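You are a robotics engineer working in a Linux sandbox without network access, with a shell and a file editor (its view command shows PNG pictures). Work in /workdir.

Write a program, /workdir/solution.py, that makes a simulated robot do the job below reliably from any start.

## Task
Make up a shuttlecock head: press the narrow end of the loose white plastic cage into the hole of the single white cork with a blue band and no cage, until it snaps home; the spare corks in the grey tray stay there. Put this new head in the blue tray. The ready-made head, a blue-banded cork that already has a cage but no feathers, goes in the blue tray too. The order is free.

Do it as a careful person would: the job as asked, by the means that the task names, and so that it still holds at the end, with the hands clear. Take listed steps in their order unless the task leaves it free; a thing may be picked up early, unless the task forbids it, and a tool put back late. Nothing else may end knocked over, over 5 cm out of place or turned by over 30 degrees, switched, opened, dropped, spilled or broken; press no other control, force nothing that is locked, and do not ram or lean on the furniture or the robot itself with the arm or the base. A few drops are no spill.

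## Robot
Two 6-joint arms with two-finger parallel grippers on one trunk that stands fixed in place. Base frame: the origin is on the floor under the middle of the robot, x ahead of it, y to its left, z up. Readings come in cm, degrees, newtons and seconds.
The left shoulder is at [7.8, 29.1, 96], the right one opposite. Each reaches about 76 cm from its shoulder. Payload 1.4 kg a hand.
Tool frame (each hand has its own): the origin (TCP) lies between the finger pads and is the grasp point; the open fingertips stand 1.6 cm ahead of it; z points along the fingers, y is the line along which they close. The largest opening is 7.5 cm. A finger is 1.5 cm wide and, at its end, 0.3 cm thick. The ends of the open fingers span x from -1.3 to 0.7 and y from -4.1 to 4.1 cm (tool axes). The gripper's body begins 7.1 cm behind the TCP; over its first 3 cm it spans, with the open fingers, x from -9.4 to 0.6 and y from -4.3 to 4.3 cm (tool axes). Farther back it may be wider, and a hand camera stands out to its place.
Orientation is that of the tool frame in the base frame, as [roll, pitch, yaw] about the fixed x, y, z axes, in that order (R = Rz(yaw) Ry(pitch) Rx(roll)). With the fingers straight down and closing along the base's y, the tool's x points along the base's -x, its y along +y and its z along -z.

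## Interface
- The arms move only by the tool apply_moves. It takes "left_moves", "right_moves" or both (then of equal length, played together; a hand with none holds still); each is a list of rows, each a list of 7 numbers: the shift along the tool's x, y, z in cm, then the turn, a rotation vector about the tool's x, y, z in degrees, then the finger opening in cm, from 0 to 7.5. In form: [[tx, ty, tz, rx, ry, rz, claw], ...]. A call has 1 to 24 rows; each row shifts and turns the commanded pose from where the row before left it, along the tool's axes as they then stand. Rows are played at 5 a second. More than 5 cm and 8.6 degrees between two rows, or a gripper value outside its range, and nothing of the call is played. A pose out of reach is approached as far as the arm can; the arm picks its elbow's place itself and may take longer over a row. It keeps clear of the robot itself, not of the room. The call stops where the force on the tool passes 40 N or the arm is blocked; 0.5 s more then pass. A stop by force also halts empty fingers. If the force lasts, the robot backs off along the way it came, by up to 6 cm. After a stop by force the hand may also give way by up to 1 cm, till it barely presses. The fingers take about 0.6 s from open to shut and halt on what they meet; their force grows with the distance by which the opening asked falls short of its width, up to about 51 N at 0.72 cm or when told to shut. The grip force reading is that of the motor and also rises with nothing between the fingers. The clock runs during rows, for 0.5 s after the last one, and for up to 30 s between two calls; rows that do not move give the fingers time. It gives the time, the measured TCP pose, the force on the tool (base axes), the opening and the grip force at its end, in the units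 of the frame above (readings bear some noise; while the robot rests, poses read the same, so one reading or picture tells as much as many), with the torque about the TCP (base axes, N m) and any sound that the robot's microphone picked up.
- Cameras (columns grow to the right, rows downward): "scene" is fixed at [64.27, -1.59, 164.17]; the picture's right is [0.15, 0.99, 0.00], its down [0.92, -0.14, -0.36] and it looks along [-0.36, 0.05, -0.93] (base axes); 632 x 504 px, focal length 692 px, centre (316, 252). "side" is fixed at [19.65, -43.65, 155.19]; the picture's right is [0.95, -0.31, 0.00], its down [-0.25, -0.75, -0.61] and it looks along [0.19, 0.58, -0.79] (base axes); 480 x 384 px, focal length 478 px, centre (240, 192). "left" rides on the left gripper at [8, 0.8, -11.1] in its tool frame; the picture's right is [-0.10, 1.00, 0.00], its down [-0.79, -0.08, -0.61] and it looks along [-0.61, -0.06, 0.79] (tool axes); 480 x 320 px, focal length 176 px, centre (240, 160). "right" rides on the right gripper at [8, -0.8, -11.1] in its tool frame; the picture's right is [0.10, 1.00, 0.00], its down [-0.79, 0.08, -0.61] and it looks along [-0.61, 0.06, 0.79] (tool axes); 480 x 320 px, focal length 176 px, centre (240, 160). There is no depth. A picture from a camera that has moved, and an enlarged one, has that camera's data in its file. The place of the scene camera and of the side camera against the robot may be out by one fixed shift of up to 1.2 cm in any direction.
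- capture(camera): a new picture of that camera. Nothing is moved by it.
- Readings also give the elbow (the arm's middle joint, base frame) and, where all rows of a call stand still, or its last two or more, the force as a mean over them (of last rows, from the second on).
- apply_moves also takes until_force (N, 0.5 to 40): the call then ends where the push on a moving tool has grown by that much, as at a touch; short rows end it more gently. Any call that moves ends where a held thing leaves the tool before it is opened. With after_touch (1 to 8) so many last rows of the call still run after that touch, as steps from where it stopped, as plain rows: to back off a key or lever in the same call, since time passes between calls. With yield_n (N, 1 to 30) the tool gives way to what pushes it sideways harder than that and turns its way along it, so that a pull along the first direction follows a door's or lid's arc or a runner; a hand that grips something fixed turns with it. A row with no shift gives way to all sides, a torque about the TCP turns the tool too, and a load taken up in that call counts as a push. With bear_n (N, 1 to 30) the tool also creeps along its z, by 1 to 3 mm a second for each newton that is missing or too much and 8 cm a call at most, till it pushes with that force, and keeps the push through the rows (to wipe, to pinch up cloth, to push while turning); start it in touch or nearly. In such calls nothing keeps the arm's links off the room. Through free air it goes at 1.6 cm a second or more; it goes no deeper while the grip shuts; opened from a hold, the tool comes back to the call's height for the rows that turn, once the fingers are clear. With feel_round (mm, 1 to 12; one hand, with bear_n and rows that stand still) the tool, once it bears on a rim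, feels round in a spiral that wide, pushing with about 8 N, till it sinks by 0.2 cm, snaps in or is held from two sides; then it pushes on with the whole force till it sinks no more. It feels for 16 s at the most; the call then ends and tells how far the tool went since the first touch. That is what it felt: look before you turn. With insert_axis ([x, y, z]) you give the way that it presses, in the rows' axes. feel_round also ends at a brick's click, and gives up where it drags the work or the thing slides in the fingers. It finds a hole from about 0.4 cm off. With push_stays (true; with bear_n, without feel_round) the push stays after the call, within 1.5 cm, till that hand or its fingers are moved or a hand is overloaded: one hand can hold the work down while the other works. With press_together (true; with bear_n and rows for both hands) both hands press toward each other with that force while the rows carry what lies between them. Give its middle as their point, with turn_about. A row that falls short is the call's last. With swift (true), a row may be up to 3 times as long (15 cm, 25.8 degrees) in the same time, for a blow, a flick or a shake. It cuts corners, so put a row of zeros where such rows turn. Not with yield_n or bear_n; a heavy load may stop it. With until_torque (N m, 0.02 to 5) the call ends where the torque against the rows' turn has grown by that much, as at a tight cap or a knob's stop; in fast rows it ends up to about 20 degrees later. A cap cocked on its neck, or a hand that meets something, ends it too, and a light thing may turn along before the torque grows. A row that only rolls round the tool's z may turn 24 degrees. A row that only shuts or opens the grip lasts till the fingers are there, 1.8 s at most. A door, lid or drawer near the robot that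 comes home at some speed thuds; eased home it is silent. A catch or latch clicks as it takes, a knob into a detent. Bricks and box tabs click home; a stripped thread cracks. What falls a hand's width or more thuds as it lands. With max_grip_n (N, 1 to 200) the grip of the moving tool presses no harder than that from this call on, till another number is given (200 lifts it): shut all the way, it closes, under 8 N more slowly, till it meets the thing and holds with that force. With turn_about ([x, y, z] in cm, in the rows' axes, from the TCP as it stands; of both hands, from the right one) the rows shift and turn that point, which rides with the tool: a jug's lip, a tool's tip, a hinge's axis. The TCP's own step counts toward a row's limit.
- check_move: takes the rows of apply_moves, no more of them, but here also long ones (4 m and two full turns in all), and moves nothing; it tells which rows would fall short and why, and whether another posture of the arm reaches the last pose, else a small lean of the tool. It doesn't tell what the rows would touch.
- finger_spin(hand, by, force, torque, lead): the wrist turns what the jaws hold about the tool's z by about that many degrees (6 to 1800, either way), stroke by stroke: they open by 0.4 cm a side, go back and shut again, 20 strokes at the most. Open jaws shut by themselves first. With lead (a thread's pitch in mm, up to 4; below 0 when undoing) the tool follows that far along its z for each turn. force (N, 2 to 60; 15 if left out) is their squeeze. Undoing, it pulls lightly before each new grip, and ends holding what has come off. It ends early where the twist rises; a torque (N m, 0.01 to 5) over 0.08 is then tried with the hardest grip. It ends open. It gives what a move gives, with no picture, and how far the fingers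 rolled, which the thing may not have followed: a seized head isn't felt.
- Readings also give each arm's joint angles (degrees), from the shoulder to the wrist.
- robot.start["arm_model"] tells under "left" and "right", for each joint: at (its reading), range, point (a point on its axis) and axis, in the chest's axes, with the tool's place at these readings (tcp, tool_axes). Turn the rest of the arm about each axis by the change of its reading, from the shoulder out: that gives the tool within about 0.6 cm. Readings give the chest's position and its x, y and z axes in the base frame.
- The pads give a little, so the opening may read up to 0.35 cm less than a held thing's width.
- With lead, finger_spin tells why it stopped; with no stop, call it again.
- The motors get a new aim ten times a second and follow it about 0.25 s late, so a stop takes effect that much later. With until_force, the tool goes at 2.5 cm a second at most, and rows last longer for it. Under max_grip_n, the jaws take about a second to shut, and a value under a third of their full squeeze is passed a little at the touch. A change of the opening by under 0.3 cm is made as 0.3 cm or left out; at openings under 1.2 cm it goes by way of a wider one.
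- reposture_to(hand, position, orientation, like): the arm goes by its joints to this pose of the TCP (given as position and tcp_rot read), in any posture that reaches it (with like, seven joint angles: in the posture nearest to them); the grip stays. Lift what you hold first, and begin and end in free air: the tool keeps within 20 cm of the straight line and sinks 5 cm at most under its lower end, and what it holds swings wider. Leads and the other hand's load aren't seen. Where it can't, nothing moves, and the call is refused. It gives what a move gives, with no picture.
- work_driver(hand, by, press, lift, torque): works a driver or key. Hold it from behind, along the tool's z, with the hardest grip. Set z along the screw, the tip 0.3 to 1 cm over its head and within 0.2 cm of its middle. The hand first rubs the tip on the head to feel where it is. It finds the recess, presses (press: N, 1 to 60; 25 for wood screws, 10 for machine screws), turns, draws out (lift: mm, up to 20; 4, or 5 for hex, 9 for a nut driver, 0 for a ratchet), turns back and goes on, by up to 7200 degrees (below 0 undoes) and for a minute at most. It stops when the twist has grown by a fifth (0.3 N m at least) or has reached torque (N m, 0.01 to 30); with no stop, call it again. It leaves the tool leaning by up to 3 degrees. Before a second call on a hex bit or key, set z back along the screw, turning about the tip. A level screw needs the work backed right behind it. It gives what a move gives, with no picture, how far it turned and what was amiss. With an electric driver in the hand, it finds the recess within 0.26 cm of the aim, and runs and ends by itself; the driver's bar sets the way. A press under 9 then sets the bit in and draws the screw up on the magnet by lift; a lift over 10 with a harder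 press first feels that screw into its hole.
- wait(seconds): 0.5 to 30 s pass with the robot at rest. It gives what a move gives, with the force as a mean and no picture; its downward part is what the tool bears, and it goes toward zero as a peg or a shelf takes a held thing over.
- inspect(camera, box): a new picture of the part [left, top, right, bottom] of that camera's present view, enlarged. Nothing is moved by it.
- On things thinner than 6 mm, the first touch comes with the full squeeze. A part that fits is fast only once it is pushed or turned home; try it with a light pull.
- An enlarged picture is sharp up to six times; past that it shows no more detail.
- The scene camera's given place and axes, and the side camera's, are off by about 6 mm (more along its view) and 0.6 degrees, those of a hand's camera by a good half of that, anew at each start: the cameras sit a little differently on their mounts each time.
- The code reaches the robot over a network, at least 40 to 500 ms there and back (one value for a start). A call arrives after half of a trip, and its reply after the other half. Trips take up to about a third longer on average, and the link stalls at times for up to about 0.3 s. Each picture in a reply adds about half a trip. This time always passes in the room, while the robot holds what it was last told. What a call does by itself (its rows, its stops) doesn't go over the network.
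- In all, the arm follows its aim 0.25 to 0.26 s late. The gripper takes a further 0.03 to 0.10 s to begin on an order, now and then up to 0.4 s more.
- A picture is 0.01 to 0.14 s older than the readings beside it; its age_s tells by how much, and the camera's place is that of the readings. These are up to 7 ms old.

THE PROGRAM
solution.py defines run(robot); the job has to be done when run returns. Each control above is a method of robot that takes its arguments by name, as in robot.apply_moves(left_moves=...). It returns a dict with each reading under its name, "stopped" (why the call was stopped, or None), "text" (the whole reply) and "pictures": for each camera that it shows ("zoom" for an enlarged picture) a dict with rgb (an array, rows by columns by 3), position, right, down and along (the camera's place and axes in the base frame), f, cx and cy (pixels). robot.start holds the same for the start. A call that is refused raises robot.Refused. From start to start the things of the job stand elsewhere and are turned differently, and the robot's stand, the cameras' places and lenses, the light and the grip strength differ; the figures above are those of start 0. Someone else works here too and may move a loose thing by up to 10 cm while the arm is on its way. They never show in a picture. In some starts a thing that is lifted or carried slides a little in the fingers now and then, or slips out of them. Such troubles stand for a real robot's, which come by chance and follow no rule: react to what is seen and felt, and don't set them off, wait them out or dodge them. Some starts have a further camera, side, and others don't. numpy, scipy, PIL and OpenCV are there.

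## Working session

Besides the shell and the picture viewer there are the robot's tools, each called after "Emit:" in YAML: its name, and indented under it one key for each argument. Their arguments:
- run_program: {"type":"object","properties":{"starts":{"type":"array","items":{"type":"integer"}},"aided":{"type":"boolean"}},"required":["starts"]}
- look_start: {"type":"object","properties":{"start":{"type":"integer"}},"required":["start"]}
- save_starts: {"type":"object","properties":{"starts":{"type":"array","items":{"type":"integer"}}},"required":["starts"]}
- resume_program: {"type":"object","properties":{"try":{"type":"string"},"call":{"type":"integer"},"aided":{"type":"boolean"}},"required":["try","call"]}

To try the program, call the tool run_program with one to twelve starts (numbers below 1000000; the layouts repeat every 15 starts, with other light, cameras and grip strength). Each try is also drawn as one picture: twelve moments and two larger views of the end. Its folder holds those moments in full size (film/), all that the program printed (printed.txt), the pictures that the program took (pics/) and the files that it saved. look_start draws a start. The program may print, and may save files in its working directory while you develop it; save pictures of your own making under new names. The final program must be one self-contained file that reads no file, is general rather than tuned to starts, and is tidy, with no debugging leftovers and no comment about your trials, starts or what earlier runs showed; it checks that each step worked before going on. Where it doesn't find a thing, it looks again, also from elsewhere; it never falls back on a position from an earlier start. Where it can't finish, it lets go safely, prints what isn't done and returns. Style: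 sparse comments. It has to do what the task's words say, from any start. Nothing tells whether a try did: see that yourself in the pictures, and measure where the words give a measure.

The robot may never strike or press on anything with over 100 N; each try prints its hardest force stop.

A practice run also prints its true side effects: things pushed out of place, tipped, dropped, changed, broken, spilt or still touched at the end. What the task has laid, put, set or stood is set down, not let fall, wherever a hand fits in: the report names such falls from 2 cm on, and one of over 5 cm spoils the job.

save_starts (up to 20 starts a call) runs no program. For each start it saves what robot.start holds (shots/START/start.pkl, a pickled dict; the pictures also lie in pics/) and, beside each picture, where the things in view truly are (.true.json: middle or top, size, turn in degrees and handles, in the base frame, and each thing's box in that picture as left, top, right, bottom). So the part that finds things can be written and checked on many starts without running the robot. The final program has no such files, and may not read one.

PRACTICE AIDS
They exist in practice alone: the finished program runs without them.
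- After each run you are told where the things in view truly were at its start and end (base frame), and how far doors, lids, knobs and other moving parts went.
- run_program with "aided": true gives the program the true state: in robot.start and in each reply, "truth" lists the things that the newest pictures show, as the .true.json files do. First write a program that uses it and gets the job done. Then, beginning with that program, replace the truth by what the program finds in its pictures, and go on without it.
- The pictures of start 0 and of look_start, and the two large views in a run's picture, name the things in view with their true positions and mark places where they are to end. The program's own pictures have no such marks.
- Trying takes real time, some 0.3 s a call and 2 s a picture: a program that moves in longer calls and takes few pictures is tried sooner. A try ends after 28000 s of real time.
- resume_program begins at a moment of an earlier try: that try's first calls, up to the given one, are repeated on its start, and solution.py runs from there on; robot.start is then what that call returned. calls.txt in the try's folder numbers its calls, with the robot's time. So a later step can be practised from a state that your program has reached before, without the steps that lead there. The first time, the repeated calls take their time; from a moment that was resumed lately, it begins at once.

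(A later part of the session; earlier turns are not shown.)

```bash
cd /workdir && cat src/a_base.py src/c_shapes.py src/b_arm.py
```

```text
"""Makes up a shuttlecock head and lays it, with the ready-made one, in the blue tray.

Lengths are in cm, angles in degrees and forces in N. A pose is a point and a rotation matrix.
"""
from contextlib import suppress
from dataclasses import dataclass
from functools import lru_cache
from itertools import islice, product

import cv2
import numpy as np
from scipy.optimize import least_squares
from scipy.spatial.transform import Rotation

TABLE = 75.0
UP = np.array([0.0, 0.0, 1.0])
FINGERS_DOWN = np.diag([-1.0, 1.0, -1.0])
JOINT_STIFFNESS = np.radians([80, 80, 80, 10, 10, 10])  # N m a degree


class Setback(Exception):
    """A step did not work; the job is taken up again from a fresh look."""


# ---------------------------------------------------------------- geometry

def norm(v):
    return float(np.linalg.norm(v))


def unit(v):
    return np.asarray(v, float) / max(norm(v), 1e-9)


def flat(v):
    return np.array([v[0], v[1], 0.0])


def heading(degrees):
    return np.array([np.cos(np.radians(degrees)), np.sin(np.radians(degrees)), 0.0])


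def bearing(v):
    return float(np.degrees(np.arctan2(v[1], v[0])))


def angle(a, b):
    return float(np.degrees(np.arctan2(norm(np.cross(a, b)), np.dot(a, b))))


def turn(vector):
    return cv2.Rodrigues(np.radians(np.asarray(vector, float)))[0]


def turn_of(R):
    return Rotation.from_matrix(R).as_rotvec(degrees=True)


def swing(a, b):
    """The least rotation that takes direction a to b."""
    axis = np.cross(a, b)
    if norm(axis) < 1e-9:
        axis = np.cross(a, [0.6, 0.8, 0.1])
    return turn(unit(axis) * angle(a, b))


def hand_pose(yaw, lean=0.0, bank=0.0):
    """Fingers down, leaning forward along the yaw and banked to its left."""
    return turn([0, 0, yaw]) @ turn([0, -lean, 0]) @ turn([bank, 0, 0]) @ FINGERS_DOWN


# ---------------------------------------------------------------- shapes
# A part's origin is where cork and cage meet; its z runs from the cork to the cage's wide end.

PEG, RING, CORK = 0.52, 3.25, 2.3
TRAY = np.array([15.0, 11.0, 3.5])
MIDDLE = {"cage": 1.6, "cork": -0.7, "head": 0.7, "tray": 2.0}
HALF = {"cage": 3.1, "cork": 2.1, "head": 4.0, "tray": 11.0}
RESTING = {"cork": (0, 28, 57, 84, 180), "cage": (0, 76, 180), "head": (0, 81, 180)}
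PLASTIC, WHITE, BLUE, TAN, HOLE = range(5)
CHROMA = np.array([0.06, 0.07, 0.45, -0.2, -0.12])

# Bands round the axis: radius and height at one edge, the same at the other, paint, density.
CAGE_BANDS = [(0, -PEG, 0.6, -PEG, PLASTIC, 2.3), (0.6, -PEG, 0.6, 0, PLASTIC, 2.3), (0, 0.04, 1.21, 0.04, PLASTIC, 2.6),
              (1.21, 0, 1.34, 0.99, PLASTIC, 0.5), (1.76, 3.05, 1.9, 3.05, PLASTIC, 0.8),
              (1.83, 3.05, 1.92, 3.42, PLASTIC, 1.7), (1.85, 3.42, 1.99, 3.42, PLASTIC, 0.8)]
DOME = [(1.3 * np.sin(a), -1.0 - 1.3 * np.cos(a)) for a in np.linspace(0, np.pi / 2, 7)]
CORK_BANDS = [(*low, *high, WHITE, 1) for low, high in zip(DOME, DOME[1:])] + [
    (1.3, -1.0, 1.3, -0.47, WHITE, 1), (1.325, -0.47, 1.325, -0.03, BLUE, 1), (1.3, -0.03, 1.3, 0, WHITE, 1), (1.3, 0, 1.125, 0, WHITE, 1)]
CORK_TOP = [(1.125, 0, 0.59, 0, TAN, 1), (0.59, 0, 0, 0, HOLE, 1)]


def lathe(r0, z0, r1, z1, paint, density, step):
    """Samples of a band; each is a point, its normal times its area, an area seen from all sides, and a paint."""
    m = int(np.ceil(np.hypot(r1 - r0, z1 - z0) / step))
    rings = []
    for i, t in enumerate((np.arange(m) + 0.5) / m):
        r, z = r0 + t * (r1 - r0), z0 + t * (z1 - z0)
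        n = max(4, int(np.ceil(2 * np.pi * r / step)))
        a = (np.arange(n) + 0.38 * i) * 2 * np.pi / n
        c, s, k = np.cos(a), np.sin(a), density * 2 * np.pi * r / n / m
        rings.append(np.stack(np.broadcast_arrays(r * c, r * s, z, k * (z1 - z0) * c, k * (z1 - z0) * s, k * (r0 - r1), 0, paint), 1))
    return rings


def ribs(step):
    n = int(3.3 / step)
    t = (np.arange(n) + 0.5) / n
    strands = []
    for a, (out, side) in product(np.arange(8) * np.pi / 4, ((0.068, 0), (-0.068, 0), (0, 0.068), (0, -0.068))):
        r = 1.108 + 0.765 * t + out
        x, y = r * np.cos(a) - side * np.sin(a), r * np.sin(a) + side * np.cos(a)
        strands.append(np.stack(np.broadcast_arrays(x, y, 3.38 * t, 0, 0, 0, 0.155 / n, PLASTIC), 1))
    return strands


def block(size, step):
    """Samples of the top and the walls of a box."""
    n = np.ceil(size / step).astype(int)
    faces = []
    for axis, sign in ((0, 1), (0, -1), (1, 1), (1, -1), (2, 1)):
        ticks = [[sign / 2] if i == axis else (np.arange(n[i]) + 0.5) / n[i] - 0.5 for i in range(3)]
        points = (np.stack(np.meshgrid(*ticks), -1).reshape(-1, 3) + UP / 2) * size
        rest = np.r_[np.eye(3)[axis] * sign * np.prod(size) / size[axis] / len(points), 0, BLUE]
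        faces.append(np.c_[points, np.tile(rest, (len(points), 1))])
    return faces


@lru_cache(None)
def shape(kind, step):
    if kind == "tray":
        return np.vstack(block(TRAY, step))
    bands = {"cage": CAGE_BANDS, "cork": CORK_BANDS + CORK_TOP, "head": CAGE_BANDS + CORK_BANDS}[kind]
    return np.vstack([ring for band in bands for ring in lathe(*band, step)] + ([] if kind == "cork" else ribs(step)))


@dataclass(eq=False)
class Thing:
    kind: str
    p: np.ndarray
    R: np.ndarray
    match: float = 0.0

    @property
    def axis(self):
        return self.R[:, 2]

    @property
    def tilt(self):
        return angle(self.axis, UP)

    @property
    def upright(self):
        return self.tilt < 15

    @property
    def unrest(self):
        """How far the tilt is from any in which the thing can rest."""
        return min(abs(self.tilt - tilt) for tilt in RESTING[self.kind])

    @property
    def middle(self):
        return self.at(MIDDLE[self.kind])

    def at(self, height):
        return self.p + self.axis * height

    def points(self):
        return shape(self.kind, 0.5)[:, :3] @ self.R.T + self.p

    def bottom(self):
        return float(self.points()[:, 2].min())

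    def taken_for(self, kind):
        return Thing(kind, self.p, self.R, self.match)

    def moved(self, shift, twist=(0, 0, 0)):
        """The same thing shifted, and turned about its middle."""
        R = turn(twist) @ self.R
        return Thing(self.kind, self.middle + shift - R[:, 2] * MIDDLE[self.kind], R, self.match)

    def seen_from(self, p, R):
        return Thing(self.kind, R.T @ (self.p - p), R.T @ self.R, self.match)

    def carried(self, p, R):
        return Thing(self.kind, R @ self.p + p, R @ self.R, self.match)


# ---------------------------------------------------------------- arms

@lru_cache(None)
def hand_points(opening):
    """Points on the fingers, the gripper's body and its camera, in the tool's frame."""
    points = [(x, y, z) for x in (-9.4, -4.5, 0.6) for y in (-5, 0, 5) for z in (-7.1, -10)]
    points += [(8 + x, y, -11.1 + z) for x in (-2, 2) for y in (-3, 3) for z in (-2, 1)]
    for back, side, t in product((0, 0.8, 1.6, 2.5, 3.5, 5, 7), (-1, 1), (0, 0.33, 0.67, 1)):
        points += [(0.75 - t * (1.5 + back), side * (opening / 2 + thick), 1.6 - back) for thick in (0, 0.3 + 0.2 * back)]
    return np.array(points)


class Chain:
    """Kinematics of one arm in the base frame."""

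    def __init__(self, start, side):
        m = start["arm_model"][side]
        chest, origin = np.array(start["chest axes"], float).T, np.array(start["chest position"], float)
        used = [i for i, (low, high) in enumerate(m["range"]) if high > low]
        self.q0 = np.array(m["at"], float)[used]
        self.low, self.high = np.array(m["range"], float)[used].T
        self.points = np.array(m["point"], float)[used] @ chest.T + origin
        self.axes = np.array([unit(chest @ np.array(m["axis"][i], float)) for i in used])
        self.p0 = chest @ np.array(m["tcp"], float) + origin
        self.R0 = Rotation.from_matrix(chest @ np.array(m["tool_axes"], float).T).as_matrix()
        self.shoulder = flat(self.points[0])

    def forward(self, q):
        """The tool's pose, and its rates per degree of each joint."""
        R, shift, points, axes = np.eye(3), np.zeros(3), [], []
        for axis, point, change in zip(self.axes, self.points, q - self.q0):
            points.append(R @ point + shift)
            axes.append(R @ axis)
            R = R @ turn(axis * change)
            shift = points[-1] - R @ point
        p, axes = R @ self.p0 + shift, np.array(axes)
        return p, R @ self.R0, np.vstack([np.radians(np.cross(axes, p - np.array(points))).T, axes.T])

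    def inverse(self, p, R):
        """Joint angles for a pose, and how far they stay from their ends (below 0: out of reach)."""
        q = np.array([-bearing(p - self.shoulder), 45, 95, 50, 90, 0.0])
        _, seed, rates = self.forward(q)
        q[5] = turn_of(swing(R[:, 2], seed[:, 2]) @ R @ seed.T) @ rates[3:, 5]
        for _ in range(14):
            p1, R1, rates = self.forward(q)
            miss = np.r_[p - p1, turn_of(R @ R1.T)]
            if np.abs(miss).max() < 0.005:
                return q, float(min((q - self.low).min(), (self.high - q).min(), q[2] - 18))
            step = np.linalg.solve(rates.T @ rates + 1e-5 * np.eye(6), rates.T @ miss)
            q += step * min(1, 25 / np.abs(step).max())
            q[2] = max(q[2], 3.0)
        return q, -99.0

    def margin(self, p, R):
        wrist = p + R @ [-4.4, 0, -16.6]
        return self.inverse(p, R)[1] if norm(flat(wrist) - self.shoulder) < 57 else -99.0

    def nearest(self, p, R):
        """The point itself, or else the first one within reach on the way to the middle of the arm's range."""
        middle = self.shoulder + 32 * unit(flat(p) - self.shoulder) + UP * min(p[2], TABLE + 22)
        for point in np.linspace(p, middle, int(2 * norm(middle - p)) + 2):
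            if self.margin(point, R) > 0.3:
                return point
        raise Setback("a pose is out of reach")


class Arm:
    """One arm, with its measured pose (p, R) and its commanded pose (aim, aim_R)."""

    def __init__(self, robot, side):
        self.robot, self.side, self.chain = robot, side, Chain(robot.start, side)
        self.held, self.level, self.heard_snap, self.aim_known = None, TABLE, False, False
        self.note(robot.start)
        self.aim, self.aim_R, self.claw = self.p, self.R, min(7.5, round(self.opening, 1))
        self.camera = Camera(robot, side, self)

    @property
    def load(self):
        """The held thing in the base frame."""
        return self.held and self.held.carried(self.p, self.R)

    def distance(self, point):
        return norm(flat(point) - self.chain.shoulder)

    def note(self, reply):
        self.p = np.array(reply[self.side + "_position"], float)
        self.R = Rotation.from_euler("xyz", reply[self.side + "_tcp_rot"], degrees=True).as_matrix()
        self.opening, self.joints = reply[self.side + "_opening"], list(reply[self.side + "_joint angles"])
        self.heard_snap |= any(line.startswith("heard") and "snap" in line for line in reply["text"].splitlines())
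        self.reply = reply #DEV

    def play(self, poses, claw=None, hold=0, **options):
        """Runs through the poses, one a row."""
        self.claw = self.claw if claw is None else claw
        poses = [(self.aim, self.aim_R), *poses]
        poses += poses[-1:] * hold
        for i in range(0, len(poses) - 1, 24):
            part = poses[i:i + 25]
            rows = [[*map(float, R0.T @ (p - p0)), *map(float, turn_of(R0.T @ R)), self.claw] for (p0, R0), (p, R) in zip(part, part[1:])]
            reply = self.robot.apply_moves(**{self.side + "_moves": rows}, **options)
            self.note(reply)
            self.aim, self.aim_R = part[-1]
            log_move(self, reply) #DEV
            if reply["stopped"] or "out of reach" in reply["text"]:
                self.aim, self.aim_R, self.aim_known = self.p, self.R, False
                raise Setback(f"the {self.side} arm stopped: {reply['stopped'] or 'out of reach'}")

    def restate_aim(self):
        """Commands the present aim outright, since rows only shift it and a stop leaves it uncertain."""
        angles = Rotation.from_matrix(self.aim_R).as_euler("xyz", degrees=True)
        reply = self.robot.reposture_to(hand=self.side, position=self.aim.tolist(), orientation=angles.tolist(), like=self.joints)
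        self.note(reply)
        log_move(self, reply) #DEV
        self.aim_known = not reply["stopped"]

    def nudge(self, shift, twist=(0, 0, 0), step=1.5, **options):
        R = turn(twist) @ self.aim_R
        self.follow([(self.chain.nearest(self.aim + shift, R), R)], step, **options)

    def settle(self, p, R, near=0.12, tries=4):
        """Corrects the command until the measured pose is the wanted one."""
        for _ in range(tries):
            if norm(p - self.p) < near and norm(turn_of(R @ self.R.T)) < 1.0:
                break
            self.nudge(0.7 * (p - self.p), 0.7 * turn_of(R @ self.R.T))

    def travel(self, p, R, level, **options):
        """A long move by way of the joints, with the hand and its load kept above a level."""
        points = np.vstack([hand_points(self.claw)] + ([self.held.points()] if self.held else []))
        p, q = self.chain.nearest(p, R), self.chain.inverse(self.aim, self.aim_R)[0]
        change = self.chain.inverse(p, R)[0] - q
        n = int(max(norm(p - self.aim) / 2.2, np.abs(change).max() / 5)) + 2
        poses = []
        for t in np.arange(1, n) / n:
            point, axes, _ = self.chain.forward(q + t * change)
            lowest = min(level - (points @ axes[2]).min(), self.aim[2] + 2.5 * t * n, p[2] + 2.5 * (1 - t) * n)
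            point[2] = max(lowest, self.aim[2] + t * (p[2] - self.aim[2]))
            poses.append((self.chain.nearest(point, axes), axes))
        self.follow(poses + [(p, R)], **options)

    def follow(self, poses, step=3.0, **options):
        """Runs through the poses in straight lines, cut into rows."""
        rows, (p0, R0) = [], (self.aim, self.aim_R)
        for p, R in poses:
            twist = turn_of(R @ R0.T)
            n = int(max(norm(p - p0) / step, norm(twist) / min(4 * step, 8))) + 1
            rows += [(p0 + (p - p0) * t, turn(twist * t) @ R0) for t in np.arange(1, n + 1) / n]
            p0, R0 = p, R
        self.play(rows, **options)

    def creep(self, tip, shift):
        """Shifts a point of the tool with the elbow still, so that it does not skid outward when it meets something."""
        q = self.chain.inverse(self.aim, self.aim_R)[0]
        _, R, rates = self.chain.forward(q)
        rates = rates[:3] + np.radians(np.cross(rates[3:].T, R @ tip).T)
        q[[0, 1, 3]] += np.linalg.solve(rates[:, [0, 1, 3]], shift)
        self.follow([self.chain.forward(q)[:2]], step=0.4)

    def feel_down(self, tip, way, most, step=0.25):
        """Lowers a point of the tool along a line until it is held up; tells whether it was."""
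        start, lags = self.p + self.R @ tip, []
        for _ in range(int(2 * most / step)):
            gone = self.p + self.R @ tip - start
            lags.append((self.aim - self.p) @ way)
            if lags[-1] > min(max(0.5, min(lags)) + 0.6, max(0.5, np.median(lags[:3])) + 0.5):
                return True
            if gone @ way > most:
                break
            self.creep(tip, way * step - 0.5 * (gone - way * (gone @ way)))
        return False

    def grip(self, force):
        self.play([], claw=0.0, hold=7, max_grip_n=force)

    def give(self, tip, force):
        """How far the soft joints yield when a point of the tool pushes with this force."""
        _, R, rates = self.chain.forward(self.chain.inverse(self.p, self.R)[0])
        return (np.degrees(rates[:3]).T @ force + rates[3:].T @ np.cross(R @ tip, force)) / 100 / JOINT_STIFFNESS

    def pushing(self, tip, way):
        """The force along a line that the joints' lag behind their command amounts to."""
        lag = self.chain.inverse(self.aim, self.aim_R)[0] - self.chain.inverse(self.p, self.R)[0]
        each = self.give(tip, way)[:3]
        return float(lag[:3] @ each / (each @ each))

    def push(self, tip, way, forces, step=2.5):
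        """Pushes along a line with each of the forces in turn, and with none across it."""
        q, each = self.chain.inverse(self.p, self.R)[0], self.give(tip, way)
        self.follow([self.chain.forward(q + force * each)[:2] for force in forces], step)
```

```bash
cd /workdir && cat src/d_vision.py src/e_plan.py dev/devlib.py; cat seats.py
```

```text
# ---------------------------------------------------------------- pictures
# Everything is told by its blue-to-yellow tint against the table, which shadows leave alone.

def camera_axes(picture):
    return Rotation.from_matrix(np.array([picture["right"], picture["down"], picture["along"]], float)).as_matrix()


def camera_matrix(picture):
    """Takes a direction in the base frame to a pixel."""
    f = picture["f"]
    return np.array([[f, 0, picture["cx"] - 0.5], [0, f, picture["cy"] - 0.5], [0, 0, 1]]) @ camera_axes(picture)


def resample(picture, homography, size, fine, zone=True):
    """Brightness and blueness, measured against the table, on a grid that the homography maps into the picture."""
    shrink = np.array([[1 / fine, 0, 0.5 / fine - 0.5], [0, 1 / fine, 0.5 / fine - 0.5], [0, 0, 1]])
    image = cv2.warpPerspective(picture["rgb"].astype(np.float32), homography @ shrink, (size * fine, size * fine),
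                                flags=cv2.INTER_LINEAR | cv2.WARP_INVERSE_MAP)
    image = cv2.resize(image, (size, size), interpolation=cv2.INTER_AREA) + 0.01
    light = image.mean(2)
    table = (np.abs(image[..., 2] - image[..., 0]) < 0.35 * light) & (light > 5) & zone
    if table.sum() > 10:
        table &= light > 0.6 * np.percentile(light[table], 80)
        image /= np.median(image[table] / light[table, None], 0) * np.median(light[table])
    else:
        image *= 0
    image = cv2.GaussianBlur(image, (0, 0), 0.9)
    return image.mean(2), image[..., 2] - 0.25 * image[..., 0] - 0.75 * image[..., 1]


def grown(mask, size):
    return cv2.dilate(mask.astype(np.uint8), np.ones((size, size), np.uint8)) > 0


def backdrop(tint, size):
    """What is left of a tint without the small things."""
    return (cv2.medianBlur(np.clip(tint * 500 + 128.5, 0, 255).astype(np.uint8), size) - 128.0) / 500


def enclosed(mask):
    """The inside of the convex hull of a mask's largest patch."""
    inside = np.zeros(mask.shape, np.uint8)
    patches = cv2.findContours(mask.astype(np.uint8), cv2.RETR_EXTERNAL, cv2.CHAIN_APPROX_SIMPLE)[0]
    if patches:
        cv2.fillConvexPoly(inside, cv2.convexHull(max(patches, key=cv2.contourArea)), 1)
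    return ~grown(inside == 0, 3)


class View:
    """A square cut of a picture, n cells wide, that looks straight at a point."""

    def __init__(self, picture, point, half, n):
        self.eye = np.array(picture["position"], float)
        ray, camera = unit(point - self.eye), camera_axes(picture)
        right = unit(np.cross(camera[1], ray))
        self.axes = np.array([right, np.cross(ray, right), ray])
        self.n, self.cell = n, 2 * half / n
        self.f = norm(point - self.eye) / self.cell
        fine = int(np.clip(np.ceil(picture["f"] / self.f / max(camera[2] @ ray, 0.3)), 1, 6))
        rays = np.array([[1, 0, (1 - n) / 2], [0, 1, (1 - n) / 2], [0, 0, self.f]])
        self.light, self.blue = resample(picture, camera_matrix(picture) @ self.axes.T @ rays, n, fine)
        self.chroma = self.blue / np.maximum(self.light, 0.22)
        self.grey = np.abs(self.chroma) < 0.13
        self.lit = ~grown((self.light < 0.4) & self.grey, 5 if n > 45 else 3)
        broad = int(0.8 / self.cell) * 2 + 1
        self.clear = self.lit & ~grown(~grown(self.chroma < 0.3, broad), broad + 4)  # neither the hand nor the tray

    def render(self, thing):
        """How much of each cell each paint covers."""
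        samples, n = shape(thing.kind, round(0.7 * self.cell, 2)), self.n
        rays = samples[:, :3] @ thing.R.T + thing.p - self.eye
        local = rays @ self.axes.T
        facing = -np.einsum("ij,ij->i", samples[:, 3:6] @ thing.R.T, rays) / local[:, 2]
        paint = samples[:, 7].astype(int)
        area = (np.where(paint == PLASTIC, np.abs(facing), np.maximum(facing, 0)) + samples[:, 6]) * (self.f / local[:, 2]) ** 2
        place = np.clip(local[:, :2] / local[:, 2:] * self.f + (n + 1) / 2, 0, n + 0.999)
        cell = place.astype(int)
        u, v = (place - cell).T
        at = (cell[:, 1] * (n + 2) + cell[:, 0]) * 5 + paint
        cover = np.bincount(np.r_[at, at + 5, at + 5 * (n + 2), at + 5 * (n + 3)],
                            np.tile(area, 4) * np.r_[(1 - u) * (1 - v), u * (1 - v), (1 - u) * v, u * v], 5 * (n + 2) ** 2)
        cover = cover.reshape(n + 2, n + 2, 5)[1:-1, 1:-1].astype(np.float32)
        cover[..., PLASTIC] = 1 - np.exp(-cover[..., PLASTIC])
        return cv2.GaussianBlur(cover, (0, 0), 0.9)


def expected_blue(cover):
    plastic = cover[..., PLASTIC]
    return CHROMA[PLASTIC] * plastic + (cover[..., 1:] @ CHROMA[1:]) * (1 - 0.6 * plastic)


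def squashed(blue):
    return np.arcsinh(blue / 0.06).astype(np.float32)


def misfit_of(view, kind, other):
    """A function that gives the cell by cell misfit of a pose, with the colours fitted as well."""
    front = view.render(other) if other else np.zeros((view.n, view.n, 5))
    use = (view.lit if kind == "tray" else view.clear).copy()
    if kind != "cork":
        use &= front[..., 1:].sum(2) < 0.1
    if kind == "cage":
        use &= ~grown(~view.grey, 3)
    if kind == "tray":
        use &= ~grown(front.sum(2) > 0.1, 3)
        outline = np.maximum(np.clip(view.chroma / 0.45 - 0.15, 0, 1), enclosed(view.chroma > 0.3))
    u, v = np.indices(use.shape)[:, use] / view.n - 0.5
    one = np.ones(len(u))

    def regress(columns, values, prior, firmness):
        A, prior = np.column_stack(columns), np.array(prior, float)
        return A @ (prior + np.linalg.solve(A.T @ A + np.diag(firmness), A.T @ (values - A @ prior))) - values

    def misfit(thing):
        cover = view.render(thing)[use]
        if kind == "tray":
            return (cover[:, BLUE] - outline[use]) / 0.15
        if kind == "cage":
            return regress([cover[:, PLASTIC], one, u, v], view.chroma[use], [CHROMA[PLASTIC], 0, 0, 0], [view.n ** 2 / 50, .1, .1, .1]) / 0.01
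        plastic = np.maximum(cover[:, PLASTIC], front[use][:, PLASTIC])
        bare, veiled = cover[:, 1:] * (1 - plastic[:, None]), cover[:, 2:] * plastic[:, None]
        return regress([plastic, bare, veiled, bare[:, 1] * u, bare[:, 1] * v, one], view.blue[use],
                       [*CHROMA, *(0.2 * CHROMA[2:]), 0, 0, 0], np.full(11, 0.3)) / 0.025

    return misfit, use


def fit(picture, thing, levels=((28, 0.6), (50, 0.3), (100, 0.0)), other=None):
    """Refines a pose from coarse to fine, and scores how well it matches the picture (1 at best)."""
    for n, spare in levels:
        view = View(picture, thing.middle, HALF[thing.kind] + spare, n)
        misfit, use = misfit_of(view, thing.kind, other)
        firm = np.eye(3) * (3 if n <= 50 else 0.3)
        if thing.kind == "cork":
            firm += 100 * np.outer(thing.axis, thing.axis)
        if thing.kind == "tray":
            firm = np.diag([60, 60, 1])

        def residual(x, start=thing):
            return np.r_[misfit(start.moved(x[:3], 25 * x[3:])), firm @ x[3:], x[:3] * (0.5, 0.5, 4 if start.kind == "tray" else 0.5)]

        def slopes(x):
            h = 0.4 * view.cell / (4 if thing.kind == "tray" else 1)
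            return np.stack([(residual(x + e) - residual(x - e)) / (2 * h) for e in h * np.eye(6)], 1)

        x = least_squares(residual, np.zeros(6), slopes, loss="soft_l1", max_nfev=12, ftol=1e-4).x
        thing = thing.moved(x[:3], 25 * x[3:])
    cover = view.render(thing)
    body = cover.sum(2) > 0.15
    near = use & grown(body, 2 * int(0.12 * n / 2) + 1)
    if thing.kind == "tray":
        plausible = thing.tilt < 12 and abs(thing.p[2] - TABLE) < 9 and (use & body).sum() > 0.15 * body.sum()
        thing.match = 1 - float(np.sqrt(np.mean((0.15 * misfit(thing)) ** 2))) if plausible else 0.0
        return thing
    if (view.clear & body).sum() < 0.45 * max(body.sum(), 20) or near.sum() < 20:
        thing.match = 0.0
        return thing
    if other and thing.kind == "cork":
        cover += view.render(other)
    drawn, seen = squashed(expected_blue(cover)[near]), squashed(view.blue[near])
    thing.match = float(np.nan_to_num(np.corrcoef(drawn, seen)[0, 1]))
    band = cover[near][:, BLUE] * (1 - cover[near][:, PLASTIC])
    if n > 45 and band.max() > 0.5 and band @ view.blue[near] < 0.13 * band @ band:
        thing.match *= 0.5
    return thing


def resting_poses(kinds, place):
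    poses = [Thing(kind, np.zeros(3), turn([0, 0, yaw]) @ turn([0, tilt, 0]))
             for kind in kinds for tilt in RESTING[kind] for yaw in (range(0, 360, 20) if tilt % 180 else (0,))]
    return [thing.moved(flat(place - thing.middle) + UP * (TABLE - thing.bottom())) for thing in poses]


def search(picture, poses, reach, other=None):
    """The one of the poses, shifted by up to the reach, that best explains the picture."""
    half = max(HALF[thing.kind] for thing in poses) + 0.3 + reach
    view = View(picture, poses[0].middle, half, int(6 * half))
    clear = view.clear & (view.render(other).sum(2) < 0.6) if other else view.clear
    seen = squashed(view.blue - backdrop(view.blue * clear, 23)) * clear
    clear, pad = clear.astype(np.float32), int(reach / view.cell)
    best, best_gain = poses[0], 0.0
    for thing in poses:
        drawn = squashed(expected_blue(view.render(thing)))[pad:-pad, pad:-pad]
        gain = 2 * cv2.matchTemplate(seen, drawn, cv2.TM_CCORR) - cv2.matchTemplate(clear, drawn ** 2, cv2.TM_CCORR)
        _, top, _, (u, v) = cv2.minMaxLoc(gain)
        if top > best_gain:
            ray = thing.middle - view.eye + view.cell * (view.axes[0] * (u - pad) + view.axes[1] * (v - pad))
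            best, best_gain = thing.moved(view.eye + ray * (thing.middle[2] - view.eye[2]) / ray[2] - thing.middle), top
    return best


def follow_up(picture, thing, reach, other=None):
    """Fits a thing where it is expected or, failing that, wherever it is within the reach."""
    near = fit(picture, thing, other=other)
    if near.match > 0.9:
        return near
    far = fit(picture, search(picture, [thing], reach, other), other=other)
    return far if far.match > near.match else near


def onto_table(picture, thing):
    """Slides a thing along the line of sight until it rests on the table."""
    ray = thing.middle - picture["position"]
    return thing.moved(ray * (TABLE - thing.bottom()) / ray[2])


def mirrored(picture, thing):
    """The pose that leans toward the camera as much as this one leans away, and looks much the same."""
    ray = unit(thing.middle - picture["position"])
    return thing.moved(0, turn_of(swing(thing.axis, thing.axis - 2 * ray * (ray @ thing.axis))))


def identify(picture, kinds, place, reach=1.5, other=None):
    """The part that best explains a close-up; what looks like a cage or a cork may be half of a head."""
    fits = [fit(picture, search(picture, resting_poses(kinds, place), reach, other), other=other)]
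    rest = [kind for kind in kinds if kind != fits[0].kind]
    if rest and 0.4 < fits[0].match < 0.92:
        fits.append(fit(picture, search(picture, resting_poses(rest, place), reach, other), other=other))
    for thing in [thing for thing in fits if thing.match > 0.7]:
        if thing.kind == "cage":
            fits.append(fit(picture, mirrored(picture, thing), other=other))
        if thing.kind == "cage" or thing.kind == "cork" and thing.tilt > 68:
            fits.append(fit(picture, thing.taken_for("head"), other=other))
    return onto_table(picture, max(fits, key=lambda thing: thing.match - 0.003 * thing.unrest))


def levelled(tray, height):
    return Thing("tray", flat(tray.middle) + UP * height, turn([0, 0, bearing(tray.R[:, 0])]), tray.match)


class Plan:
    """A picture redrawn as a map of a level plane over the table."""
    corner, cell, n = np.array([-10.0, -55.0]), 0.25, 440

    def __init__(self, picture, height):
        grid = np.array([[self.cell, 0, self.corner[0]], [0, self.cell, self.corner[1]], [0, 0, height]])
        grid[:, 2] -= picture["position"]
        homography = camera_matrix(picture) @ grid
        v, u = np.indices((self.n, self.n))
        self.light, blue = resample(picture, homography, self.n, 2, np.abs(self.corner[0] + self.cell * u - 52) < 18)
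        self.light[homography[2, 0] * u + homography[2, 1] * v + homography[2, 2] < 3] = 0
        self.chroma = blue / np.maximum(self.light, 0.4) * (self.light > 0)

    def place(self, u, v):
        return np.r_[self.corner + self.cell * np.array([u, v]), TABLE]

    def spots(self):
        """Places of small things that stand out from the table, the plainest first."""
        hidden = grown((self.light < 0.4) & (np.abs(self.chroma) < 0.13), 3)
        ground = backdrop(self.chroma, 41)
        offset = cv2.GaussianBlur(np.clip(self.chroma - ground, -0.15, 0.15) * ~hidden, (0, 0), 1.5)
        score = cv2.GaussianBlur(np.abs(offset) * (np.abs(ground) < 0.035), (0, 0), 4.5)
        v, u = np.nonzero((score > 0.011) & (score >= cv2.dilate(score, np.ones((11, 11)))))
        return [self.place(u[i], v[i]) for i in np.argsort(-score[v, u])]

    def room(self):
        """How far each cell lies from anything that is not plain table."""
        plain = (np.abs(cv2.GaussianBlur(self.chroma, (0, 0), 2)) < 0.025) & (self.light > 0.4)
        return cv2.distanceTransform(plain.astype(np.uint8), cv2.DIST_L2, 5) * self.cell


def find_trays(picture):
    """Rough poses of the large blue patches in a picture."""
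    rim, foot = Plan(picture, TABLE + TRAY[2]), Plan(picture, TABLE)
    masks = [cv2.morphologyEx((plan.chroma > 0.25).astype(np.uint8), cv2.MORPH_CLOSE, np.ones((15, 15))) for plan in (rim, foot)]
    mask, trays = cv2.morphologyEx(masks[0] & masks[1], cv2.MORPH_OPEN, np.ones((9, 9))), []
    for outline in cv2.findContours(mask, cv2.RETR_EXTERNAL, cv2.CHAIN_APPROX_SIMPLE)[0]:
        if 0.3 < cv2.contourArea(outline) * rim.cell ** 2 / (TRAY[0] * TRAY[1]) < 1.5:
            centre, _, yaw = cv2.minAreaRect(outline)
            trays += [Thing("tray", rim.place(*centre), turn([0, 0, yaw + quarter])) for quarter in (0, 90)]
    return trays


def tray_contents(picture, tray):
    """The cells (points in the tray's frame) where something white hides the tray's floor."""
    plan = Plan(picture, tray.p[2] + 1.6)
    v, u = np.nonzero((plan.light > 0.55) & (plan.chroma < 0.3))
    cells = (np.c_[plan.corner + plan.cell * np.c_[u, v], np.full(len(u), tray.p[2] + 1.6)] - tray.p) @ tray.R
    rays = cells - (picture["position"] - tray.p) @ tray.R
    rim, floor = (cells + rays / rays[:, 2:] * (height - 1.6) for height in (TRAY[2], 0.3))
    return cells[(np.maximum(np.abs(rim), np.abs(floor))[:, :2] < TRAY[:2] / 2 - 0.6).all(1)]


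class Camera:
    """A fixed camera, or that of an arm, whose place on its mount is then corrected by the fingertips."""

    def __init__(self, robot, name, arm=None):
        self.robot, self.name, self.arm = robot, name, arm
        self.first, self.offsets = robot.start["pictures"][name], []
        if arm:
            self.mount, self.mount_axes = arm.R.T @ (self.first["position"] - arm.p), camera_axes(self.first) @ arm.R

    def corrected(self, picture):
        if not self.arm:
            return picture
        self.arm.R = camera_axes(picture).T @ self.mount_axes
        self.arm.p = picture["position"] - self.arm.R @ self.mount
        offset = np.median(self.offsets, 0) if self.offsets else np.zeros(3)
        return {**picture, "position": picture["position"] + self.arm.R @ offset}

    def calibrate(self, picture):
        sights, misses = [], []
        for side in (-1, 1):
            tip = self.arm.p + self.arm.R @ [0.7, side * (self.arm.opening / 2 + 0.04), 1.6]
            view = View(picture, tip, 1.4, 70)
            labels = cv2.connectedComponents((view.light < 0.55).astype(np.uint8))[1]
            finger = labels == np.bincount(labels[-1][labels[-1] > 0], minlength=1).argmax()
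            top = int(finger.any(1).argmax())
            if finger.mean() > 0.4 or not 6 < top < 58 or finger[top:top + 10].sum(1).max() > 16:
                return
            edge = np.mean([np.nonzero(row)[0][0 if side > 0 else -1] for row in finger[top + 4:top + 10]])
            ray = unit(view.axes.T @ [edge - 34.5, top - 34.5, view.f])
            sights.append(np.eye(3) - np.outer(ray, ray))
            misses.append(sights[-1] @ (tip - picture["position"]))
        offset, residue = np.linalg.lstsq(np.vstack(sights), np.concatenate(misses), rcond=None)[:2]
        if residue.sum() < 0.12 ** 2 and norm(offset) < 1.6:
            self.offsets.append(self.arm.R.T @ offset)

    def whole(self):
        reply = self.robot.capture(camera=self.name)
        log_truth(reply) #DEV
        picture = reply["pictures"][self.name]
        if self.arm and self.arm.opening > 7.2:
            self.corrected(picture)
            self.calibrate(picture)
        return self.corrected(picture)

    def close_up(self, point, half):
        """An enlarged picture that shows half cm to each side of a point."""
        now = self.first
        if self.arm:
            now = {**now, **dict(zip(("right", "down", "along"), self.mount_axes @ self.arm.R.T)), "position": self.arm.p + self.arm.R @ self.mount}
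        ray = point - now["position"]
        right = unit(np.cross(now["down"], ray))
        corners = np.array([ray + half * (a * right + b * unit(np.cross(ray, right))) for a in (-1, 1) for b in (-1, 1)])
        corners = corners @ camera_matrix(now).T
        pixels = corners[:, :2] / np.maximum(corners[:, 2:], 0.1)
        full = np.array(now["rgb"].shape[1::-1])
        size = full * np.clip((np.ptp(pixels, axis=0) / full).max(), 1 / 6, 1)
        if size[0] > 0.85 * full[0]:
            return self.whole()
        low = np.clip((pixels.min(0) + pixels.max(0) - size) / 2, 0, full - size)
        reply = self.robot.inspect(camera=self.name, box=[int(v) for v in (*low, *(low + size))])
        log_truth(reply) #DEV
        return self.corrected(reply["pictures"]["zoom"])


# ---------------------------------------------------------------- planning

GRIP = {"cork": (-0.55, 2.65), "cage": (RING, 3.85), "head": (RING - 0.1, 3.85)}  # the place on the axis, and the width there
GRIP_UPSIDE_DOWN = {"cork": (-1.05, 2.6), "cage": (0.6, 2.65), "head": (-0.55, 2.65)}
SQUEEZE = {"cork": 15, "cage": 200, "head": 30}
SPARE = 1.8  # how much wider than a thing the fingers open to take it
LEEWAY = {"tray": 1.2, "table": 2.8}  # and to leave it
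PAD = -0.2  # the middle of the pads on the tool's x


def first(items):
    return next(iter(items), None)


def posts_of(thing):
    """Upright cylinders (x, y, radius, height) that enclose a thing."""
    if thing.kind == "tray":
        rim = [(a, b) for a in np.linspace(-1, 1, 9) for b in np.linspace(-1, 1, 7) if max(abs(a), abs(b)) == 1]
        return [(*(thing.p + thing.R[:, :2] @ (edge * (TRAY[:2] / 2 - 0.7)))[:2], 1.0, TRAY[2]) for edge in np.array(rim)]
    parts = {"cork": [(-1, 1.4)], "cage": [(0.5, 1.4), (2.6, 2.0)], "head": [(-1, 1.4), (0.8, 1.4), (2.6, 2.0)]}[thing.kind]
    return [(*thing.at(z)[:2], r, thing.points()[:, 2].max() - thing.bottom()) for z, r in parts]


def clearance(points, posts):
    """The least gap between points (heights from the table) and posts, over the last axis of points."""
    gap = np.full(points.shape[:-2], 9.0)
    for x, y, radius, height in posts:
        beside = np.hypot(points[..., 0] - x, points[..., 1] - y) - radius
        gap = np.minimum(gap, np.maximum(beside, points[..., 2] - height).min(-1))
    return gap


def carry_height(a, b, posts):
    """How high the bottom of a load has to be on the way from a to b."""
    way = np.linspace(a[:2], b[:2], 30)
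    return 1.5 + max([0.3] + [h for x, y, r, h in posts if np.hypot(*(way - (x, y)).T).min() < r + 5 + 0.08 * norm(b - a)])


@dataclass
class Grasp:
    R: np.ndarray
    height: float  # the place on the thing's axis
    width: float
    depth: float  # where that place lies on the tool's z

    def pose(self, thing):
        across = self.R[:, 1]
        R = swing(across, across - thing.axis * (across @ thing.axis)) @ self.R
        return thing.at(self.height) - R @ [PAD, 0, self.depth], R


def way_out(R):
    """The direction nearest to straight up in which open fingers leave a thing."""
    return unit(UP - R[:, 1] * R[2, 1])


def best_in_reach(arm, options, lift):
    """The cheapest of the options (cost, p, R, detail) that the arm reaches, also when lifted, without stretching."""
    def reached():
        for cost, p, R, detail in sorted(options, key=lambda option: option[0]):
            margin = arm.chain.margin(p, R)
            if margin > 6 and arm.chain.margin(p + lift * way_out(R), R) > 2:
                yield cost + max(0, 25 - margin) / 15, p, R, detail

    best = min(islice(reached(), 30), key=lambda option: option[0], default=None)
    return best and best[1:]


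def best_grasp(arm, thing, posts, leans, cost):
    height, width = (GRIP if thing.tilt < 135 else GRIP_UPSIDE_DOWN)[thing.kind]
    points, options = hand_points(width + SPARE), []
    posts = [post for post in posts if norm(thing.p[:2] - post[:2]) < 16]
    level = unit(np.cross(thing.axis, UP if thing.tilt % 179 > 20 else flat(thing.p) - arm.chain.shoulder))
    for spin, lean in product(range(0, 360, 15 if thing.upright else 5), leans):
        across = turn(thing.axis * spin) @ level
        if abs(across[2]) > 0.45:
            continue
        down = -unit(UP - across * across[2])
        R = turn(across * -lean) @ np.column_stack([np.cross(across, down), across, down])
        grasp = Grasp(R, height, width, 0.2)
        low = grasp.pose(thing)[0][2] + (points @ R[2]).min() - thing.bottom()
        grasp.depth += max(0, 0.45 - low) / -R[2, 2]
        if grasp.depth < 1.1:
            p = grasp.pose(thing)[0]
            gap = clearance(points @ R.T + p - UP * thing.bottom(), posts)
            sideways = angle(flat(-R[:, 0]), flat(p) - arm.chain.shoulder)
            options.append((cost(R) + 2 * grasp.depth + 4 * abs(across[2]) + sideways / 150 + 3 * max(0, 1.5 - gap), p, R, grasp))
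    best = best_in_reach(arm, options, 3.0)
    return best and best[2]


def stances(held, standing):
    """Orientations of the hand in which to let go of its load."""
    if standing:
        R = swing(FINGERS_DOWN @ held.axis, UP) @ FINGERS_DOWN
        return [turn([0, 0, yaw]) @ R for yaw in range(0, 360, 15)]
    poses = [hand_pose(0, lean, bank) for lean in range(-30, 50, 10) for bank in (-20, -10, 0, 10, 20)]
    return [turn([0, 0, yaw]) @ R for R in poses for yaw in range(0, 360, 15)]


def best_placing(arm, spots, posts, standing=False, tray=None, facing=None):
    """The pose of the hand that rests its load on one of the spots (point, cost), and its gap to other things."""
    held, options = arm.held, []
    hand, load = hand_points(round(arm.opening + LEEWAY["tray" if tray else "table"], 1)), held.points()[::7]
    places, costs = np.array([spot for spot, _ in spots]), np.array([cost for _, cost in spots])
    for R in stances(held, standing):
        origin = -flat(R @ held.middle) - UP * (held.points() @ R[2]).min()
        points = np.vstack([hand, load]) @ R.T + origin
        digs = max(0, 0.3 - points[:len(hand), 2].min())
        points = points[points[:, 2] < 6] + (places * (1, 1, 0))[:, None]
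        gap = clearance(points, posts)
        if tray:
            inside = (TRAY[:2] / 2 - 0.5 - np.abs((points - flat(tray.p)) @ tray.R[:, :2])).min(-1)
            gap = np.minimum(gap, np.maximum(inside, points[..., 2] - TRAY[2]).min(-1))
        cost = costs + 3.5 * np.maximum(0, 1.1 - gap) + 0.7 * np.maximum(0, 2.2 - gap) + 4 * digs
        cost += angle(R[:, 2], -UP) / 60 + norm(turn_of(R @ arm.aim_R.T)) / 150
        if not standing:
            cost += abs(angle(R @ held.axis, UP) - 80) / 35
        if facing is not None:
            cost += max(0, angle(flat(R @ held.axis), facing) - 30) / 25
        if digs < (0.3 if standing else 1.0):
            options += [(cost[i], places[i] + origin + UP * digs, R, gap[i]) for i in np.nonzero(gap > -0.5)[0]]
    return best_in_reach(arm, options, 5.0 if tray else 2.5)


import pickle, time
np.set_printoptions(precision=2,suppress=True,linewidth=200)
OUT=open('log.txt','w');CLOCK=[0];LAST=['']
def fmt(t):
    if isinstance(t,Thing):
        return f"<{t.kind} {t.middle} t{angle(t.axis,UP):.0f} y{bearing(t.axis if t.kind!='tray' else t.R[:,0]):.0f} m{t.match:.2f}>"
    return f'{t:.2f}' if isinstance(t,float) else str(t)
def log(*a): print(*map(fmt,a),file=OUT,flush=True)
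def log_move(s,r):
    CLOCK[0]=r['time']
    extra=[l for l in r['text'].split('\n') if not l.startswith(('left_','right_','chest','time')) and 'joints allow' not in l]
    log(f"    [{r['time']:.1f}] {s.side[0]} p{s.p} lag{s.p-s.aim} Fz{r[s.side+'_contact_force'][2]} o{s.opening} {r['stopped'] or ''} {extra or ''}")
def log_truth(r,names=('blue-banded cork','stalk frame','head cork')):
    log('      pic')
    s='; '.join(f"{t['name'][:4]} {t['centre']} y{t['yaw']:.0f} t{t['tilt']}" for t in r.get('truth',[]) if t['name'] in names)
    if s and s!=LAST[0]:log('      truth:',s)
    LAST[0]=s or LAST[0]
def finish(job): print('END in tray',job.heads_in_tray(),'area',len(job.table.contents)/16,'snapped',job.snapped,'t',CLOCK[0],'cpu',round(time.process_time()))
def proj(p,X):
    d=np.asarray(X,float)-p['position']
    z=d@p['along']
    return np.stack([p['cx']+p['f']*(d@p['right'])/z,p['cy']+p['f']*(d@p['down'])/z],-1)
def things(r,name): return [t for t in r.get('truth',[]) if t['name']==name]
SAID=[]
def repeated(t):
    SAID.append(str(t));return SAID.count(str(t))>3
import glob,sys
for f in sorted(sum((glob.glob(f'runs/{g}/log.txt') for g in sys.argv[1:]),[])):
    out=[];line=[];seat=[];push=[]
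    for l in open(f):
        if l.startswith('  line'): line.append(l)
        elif l.startswith('  seat'): seat.append(l)
        elif l.startswith('  pushed'): push.append(l.split()[1])
        elif l.startswith('  lift off'):
            gaps=[float(x.split()[2]) for x in line]
            out.append(f"[n{len(line)} g{gaps[-1]:.2f} m{line[-1].split()[-2]} s{len(seat)} d{seat[-1].split()[2]} F{push[-1] if push else '-'} {l.split()[-1][0]}]" if line else '[?]');line=[];seat=[];push=[]
    print(f[5:-8],int(f.split('start')[1].split('/')[0])%15,*out)
```

```bash
cd /workdir && python3 seats.py '02[3-8]_*'; ls runs | tail -40
```

```text
023_start10 10 [n8 g0.48 m0.93 s8 d0.34 F20 T]
023_start11 11 [n7 g0.48 m0.86 s12 d0.37 F17 F]
023_start115 10 [n8 g0.22 m0.93 s8 d0.37 F23 T]
023_start12 12 [n10 g0.23 m0.89 s7 d0.27 F17 T]
023_start13 13 [n9 g0.36 m0.77 s8 d0.43 F23 F]
023_start223 13 [n8 g0.42 m0.81 s7 d0.39 F17 F]
024_start1005 0 [n10 g0.25 m0.88 s8 d0.34 F17 T]
024_start1006 1 [n12 g0.26 m0.89 s9 d0.37 F20 T]
024_start1007 2 [n11 g0.14 m0.85 s8 d0.34 F20 F]
024_start1008 3 [n7 g0.45 m0.89 s8 d0.42 F20 T]
024_start1009 4 [n10 g0.17 m0.90 s8 d0.46 F26 T]
024_start1010 5 [n11 g0.13 m0.90 s6 d0.40 F17 T]
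024_start1011 6 [n7 g0.29 m0.90 s6 d0.31 F20 T]
024_start1012 7 [n10 g0.24 m0.91 s14 d0.44 F26 T]
024_start1013 8 [n14 g0.31 m0.91 s18 d0.27 F- F] [n12 g0.30 m0.92 s7 d0.31 F23 T]
024_start1014 9 [n7 g0.45 m0.90 s16 d0.35 F23 T]
024_start1017 12 [n11 g0.13 m0.90 s18 d-0.10 F- F] [n9 g0.22 m0.90 s15 d0.36 F23 T]
024_start1019 14 [n7 g0.43 m0.90 s7 d0.31 F20 T]
025_start2007 12 [n12 g0.34 m0.89 s8 d0.34 F20 T]
025_start2013 3
025_start2016 6 [n7 g0.46 m0.92 s8 d0.39 F23 T]
025_start2021 11
026_start2007 12 [n9 g0.44 m0.89 s13 d0.27 F17 T]
026_start2013 3 [n9 g0.34 m0.90 s19 d-0.13 F- F] [n11 g0.38 m0.89 s18 d0.29 F23 T]
026_start2021 11 [n7 g0.50 m0.91 s9 d0.42 F23 T]
026_start2023 13
027_start2023 13 [n10 g0.43 m0.91 s19 d-0.07 F- F] [n8 g0.49 m0.91 s12 d0.45 F20 T]
027_start2027 2 [n9 g0.32 m0.85 s9 d0.37 F14 F] [n10 g0.44 m0.87 s9 d0.41 F20 T]
027_start2033 8 [n13 g0.33 m0.86 s11 d0.29 F23 T]
027_start2044 4 [n8 g0.59 m0.92 s8 d0.40 F20 T]
027_start2054 14 [n13 g0.25 m0.89 s19 d0.27 F- F] [n9 g0.47 m0.89 s11 d0.29 F17 T]
028_start13 13 [n9 g0.22 m0.78 s9 d0.53 F23 T]
028_start30017 2 [n10 g0.33 m0.85 s19 d-0.15 F- F] [n12 g0.43 m0.86 s19 d0.23 F- F] [n10 g0.31 m0.86 s16 d0.36 F14 F] [n8 g0.56 m0.88 s12 d0.40 F23 T]
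028_start41234 14 [n8 g0.60 m0.90 s19 d0.21 F- F] [n10 g0.38 m0.89 s7 d0.42 F23 T]
028_start52345 10 [n6 g0.56 m0.93 s12 d0.33 F17 T]
028_start63456 6 [n10 g0.32 m0.91 s19 d0.43 F20 T]
028_start74567 2 [n12 g0.38 m0.86 s19 d0.11 F- F] [n11 g0.45 m0.86 s19 d-0.21 F- F] [n9 g0.40 m0.86 s19 d0.25 F- F] [n9 g0.55 m0.86 s19 d0.21 F- F] [n10 g0.43 m0.85 s18 d0.27 F20 T]
022_start6
022_start7
022_start9
023_start10
023_start11
023_start115
023_start12
023_start13
023_start223
024_start1005
024_start1006
024_start1007
024_start1008
024_start1009
024_start1010
024_start1011
024_start1012
024_start1013
024_start1014
024_start1017
024_start1019
025_start2007
025_start2013
025_start2016
025_start2021
026_start2007
026_start2013
026_start2021
026_start2023
027_start2023
027_start2027
027_start2033
027_start2044
027_start2054
028_start13
028_start30017
028_start41234
028_start52345
028_start63456
028_start74567
```

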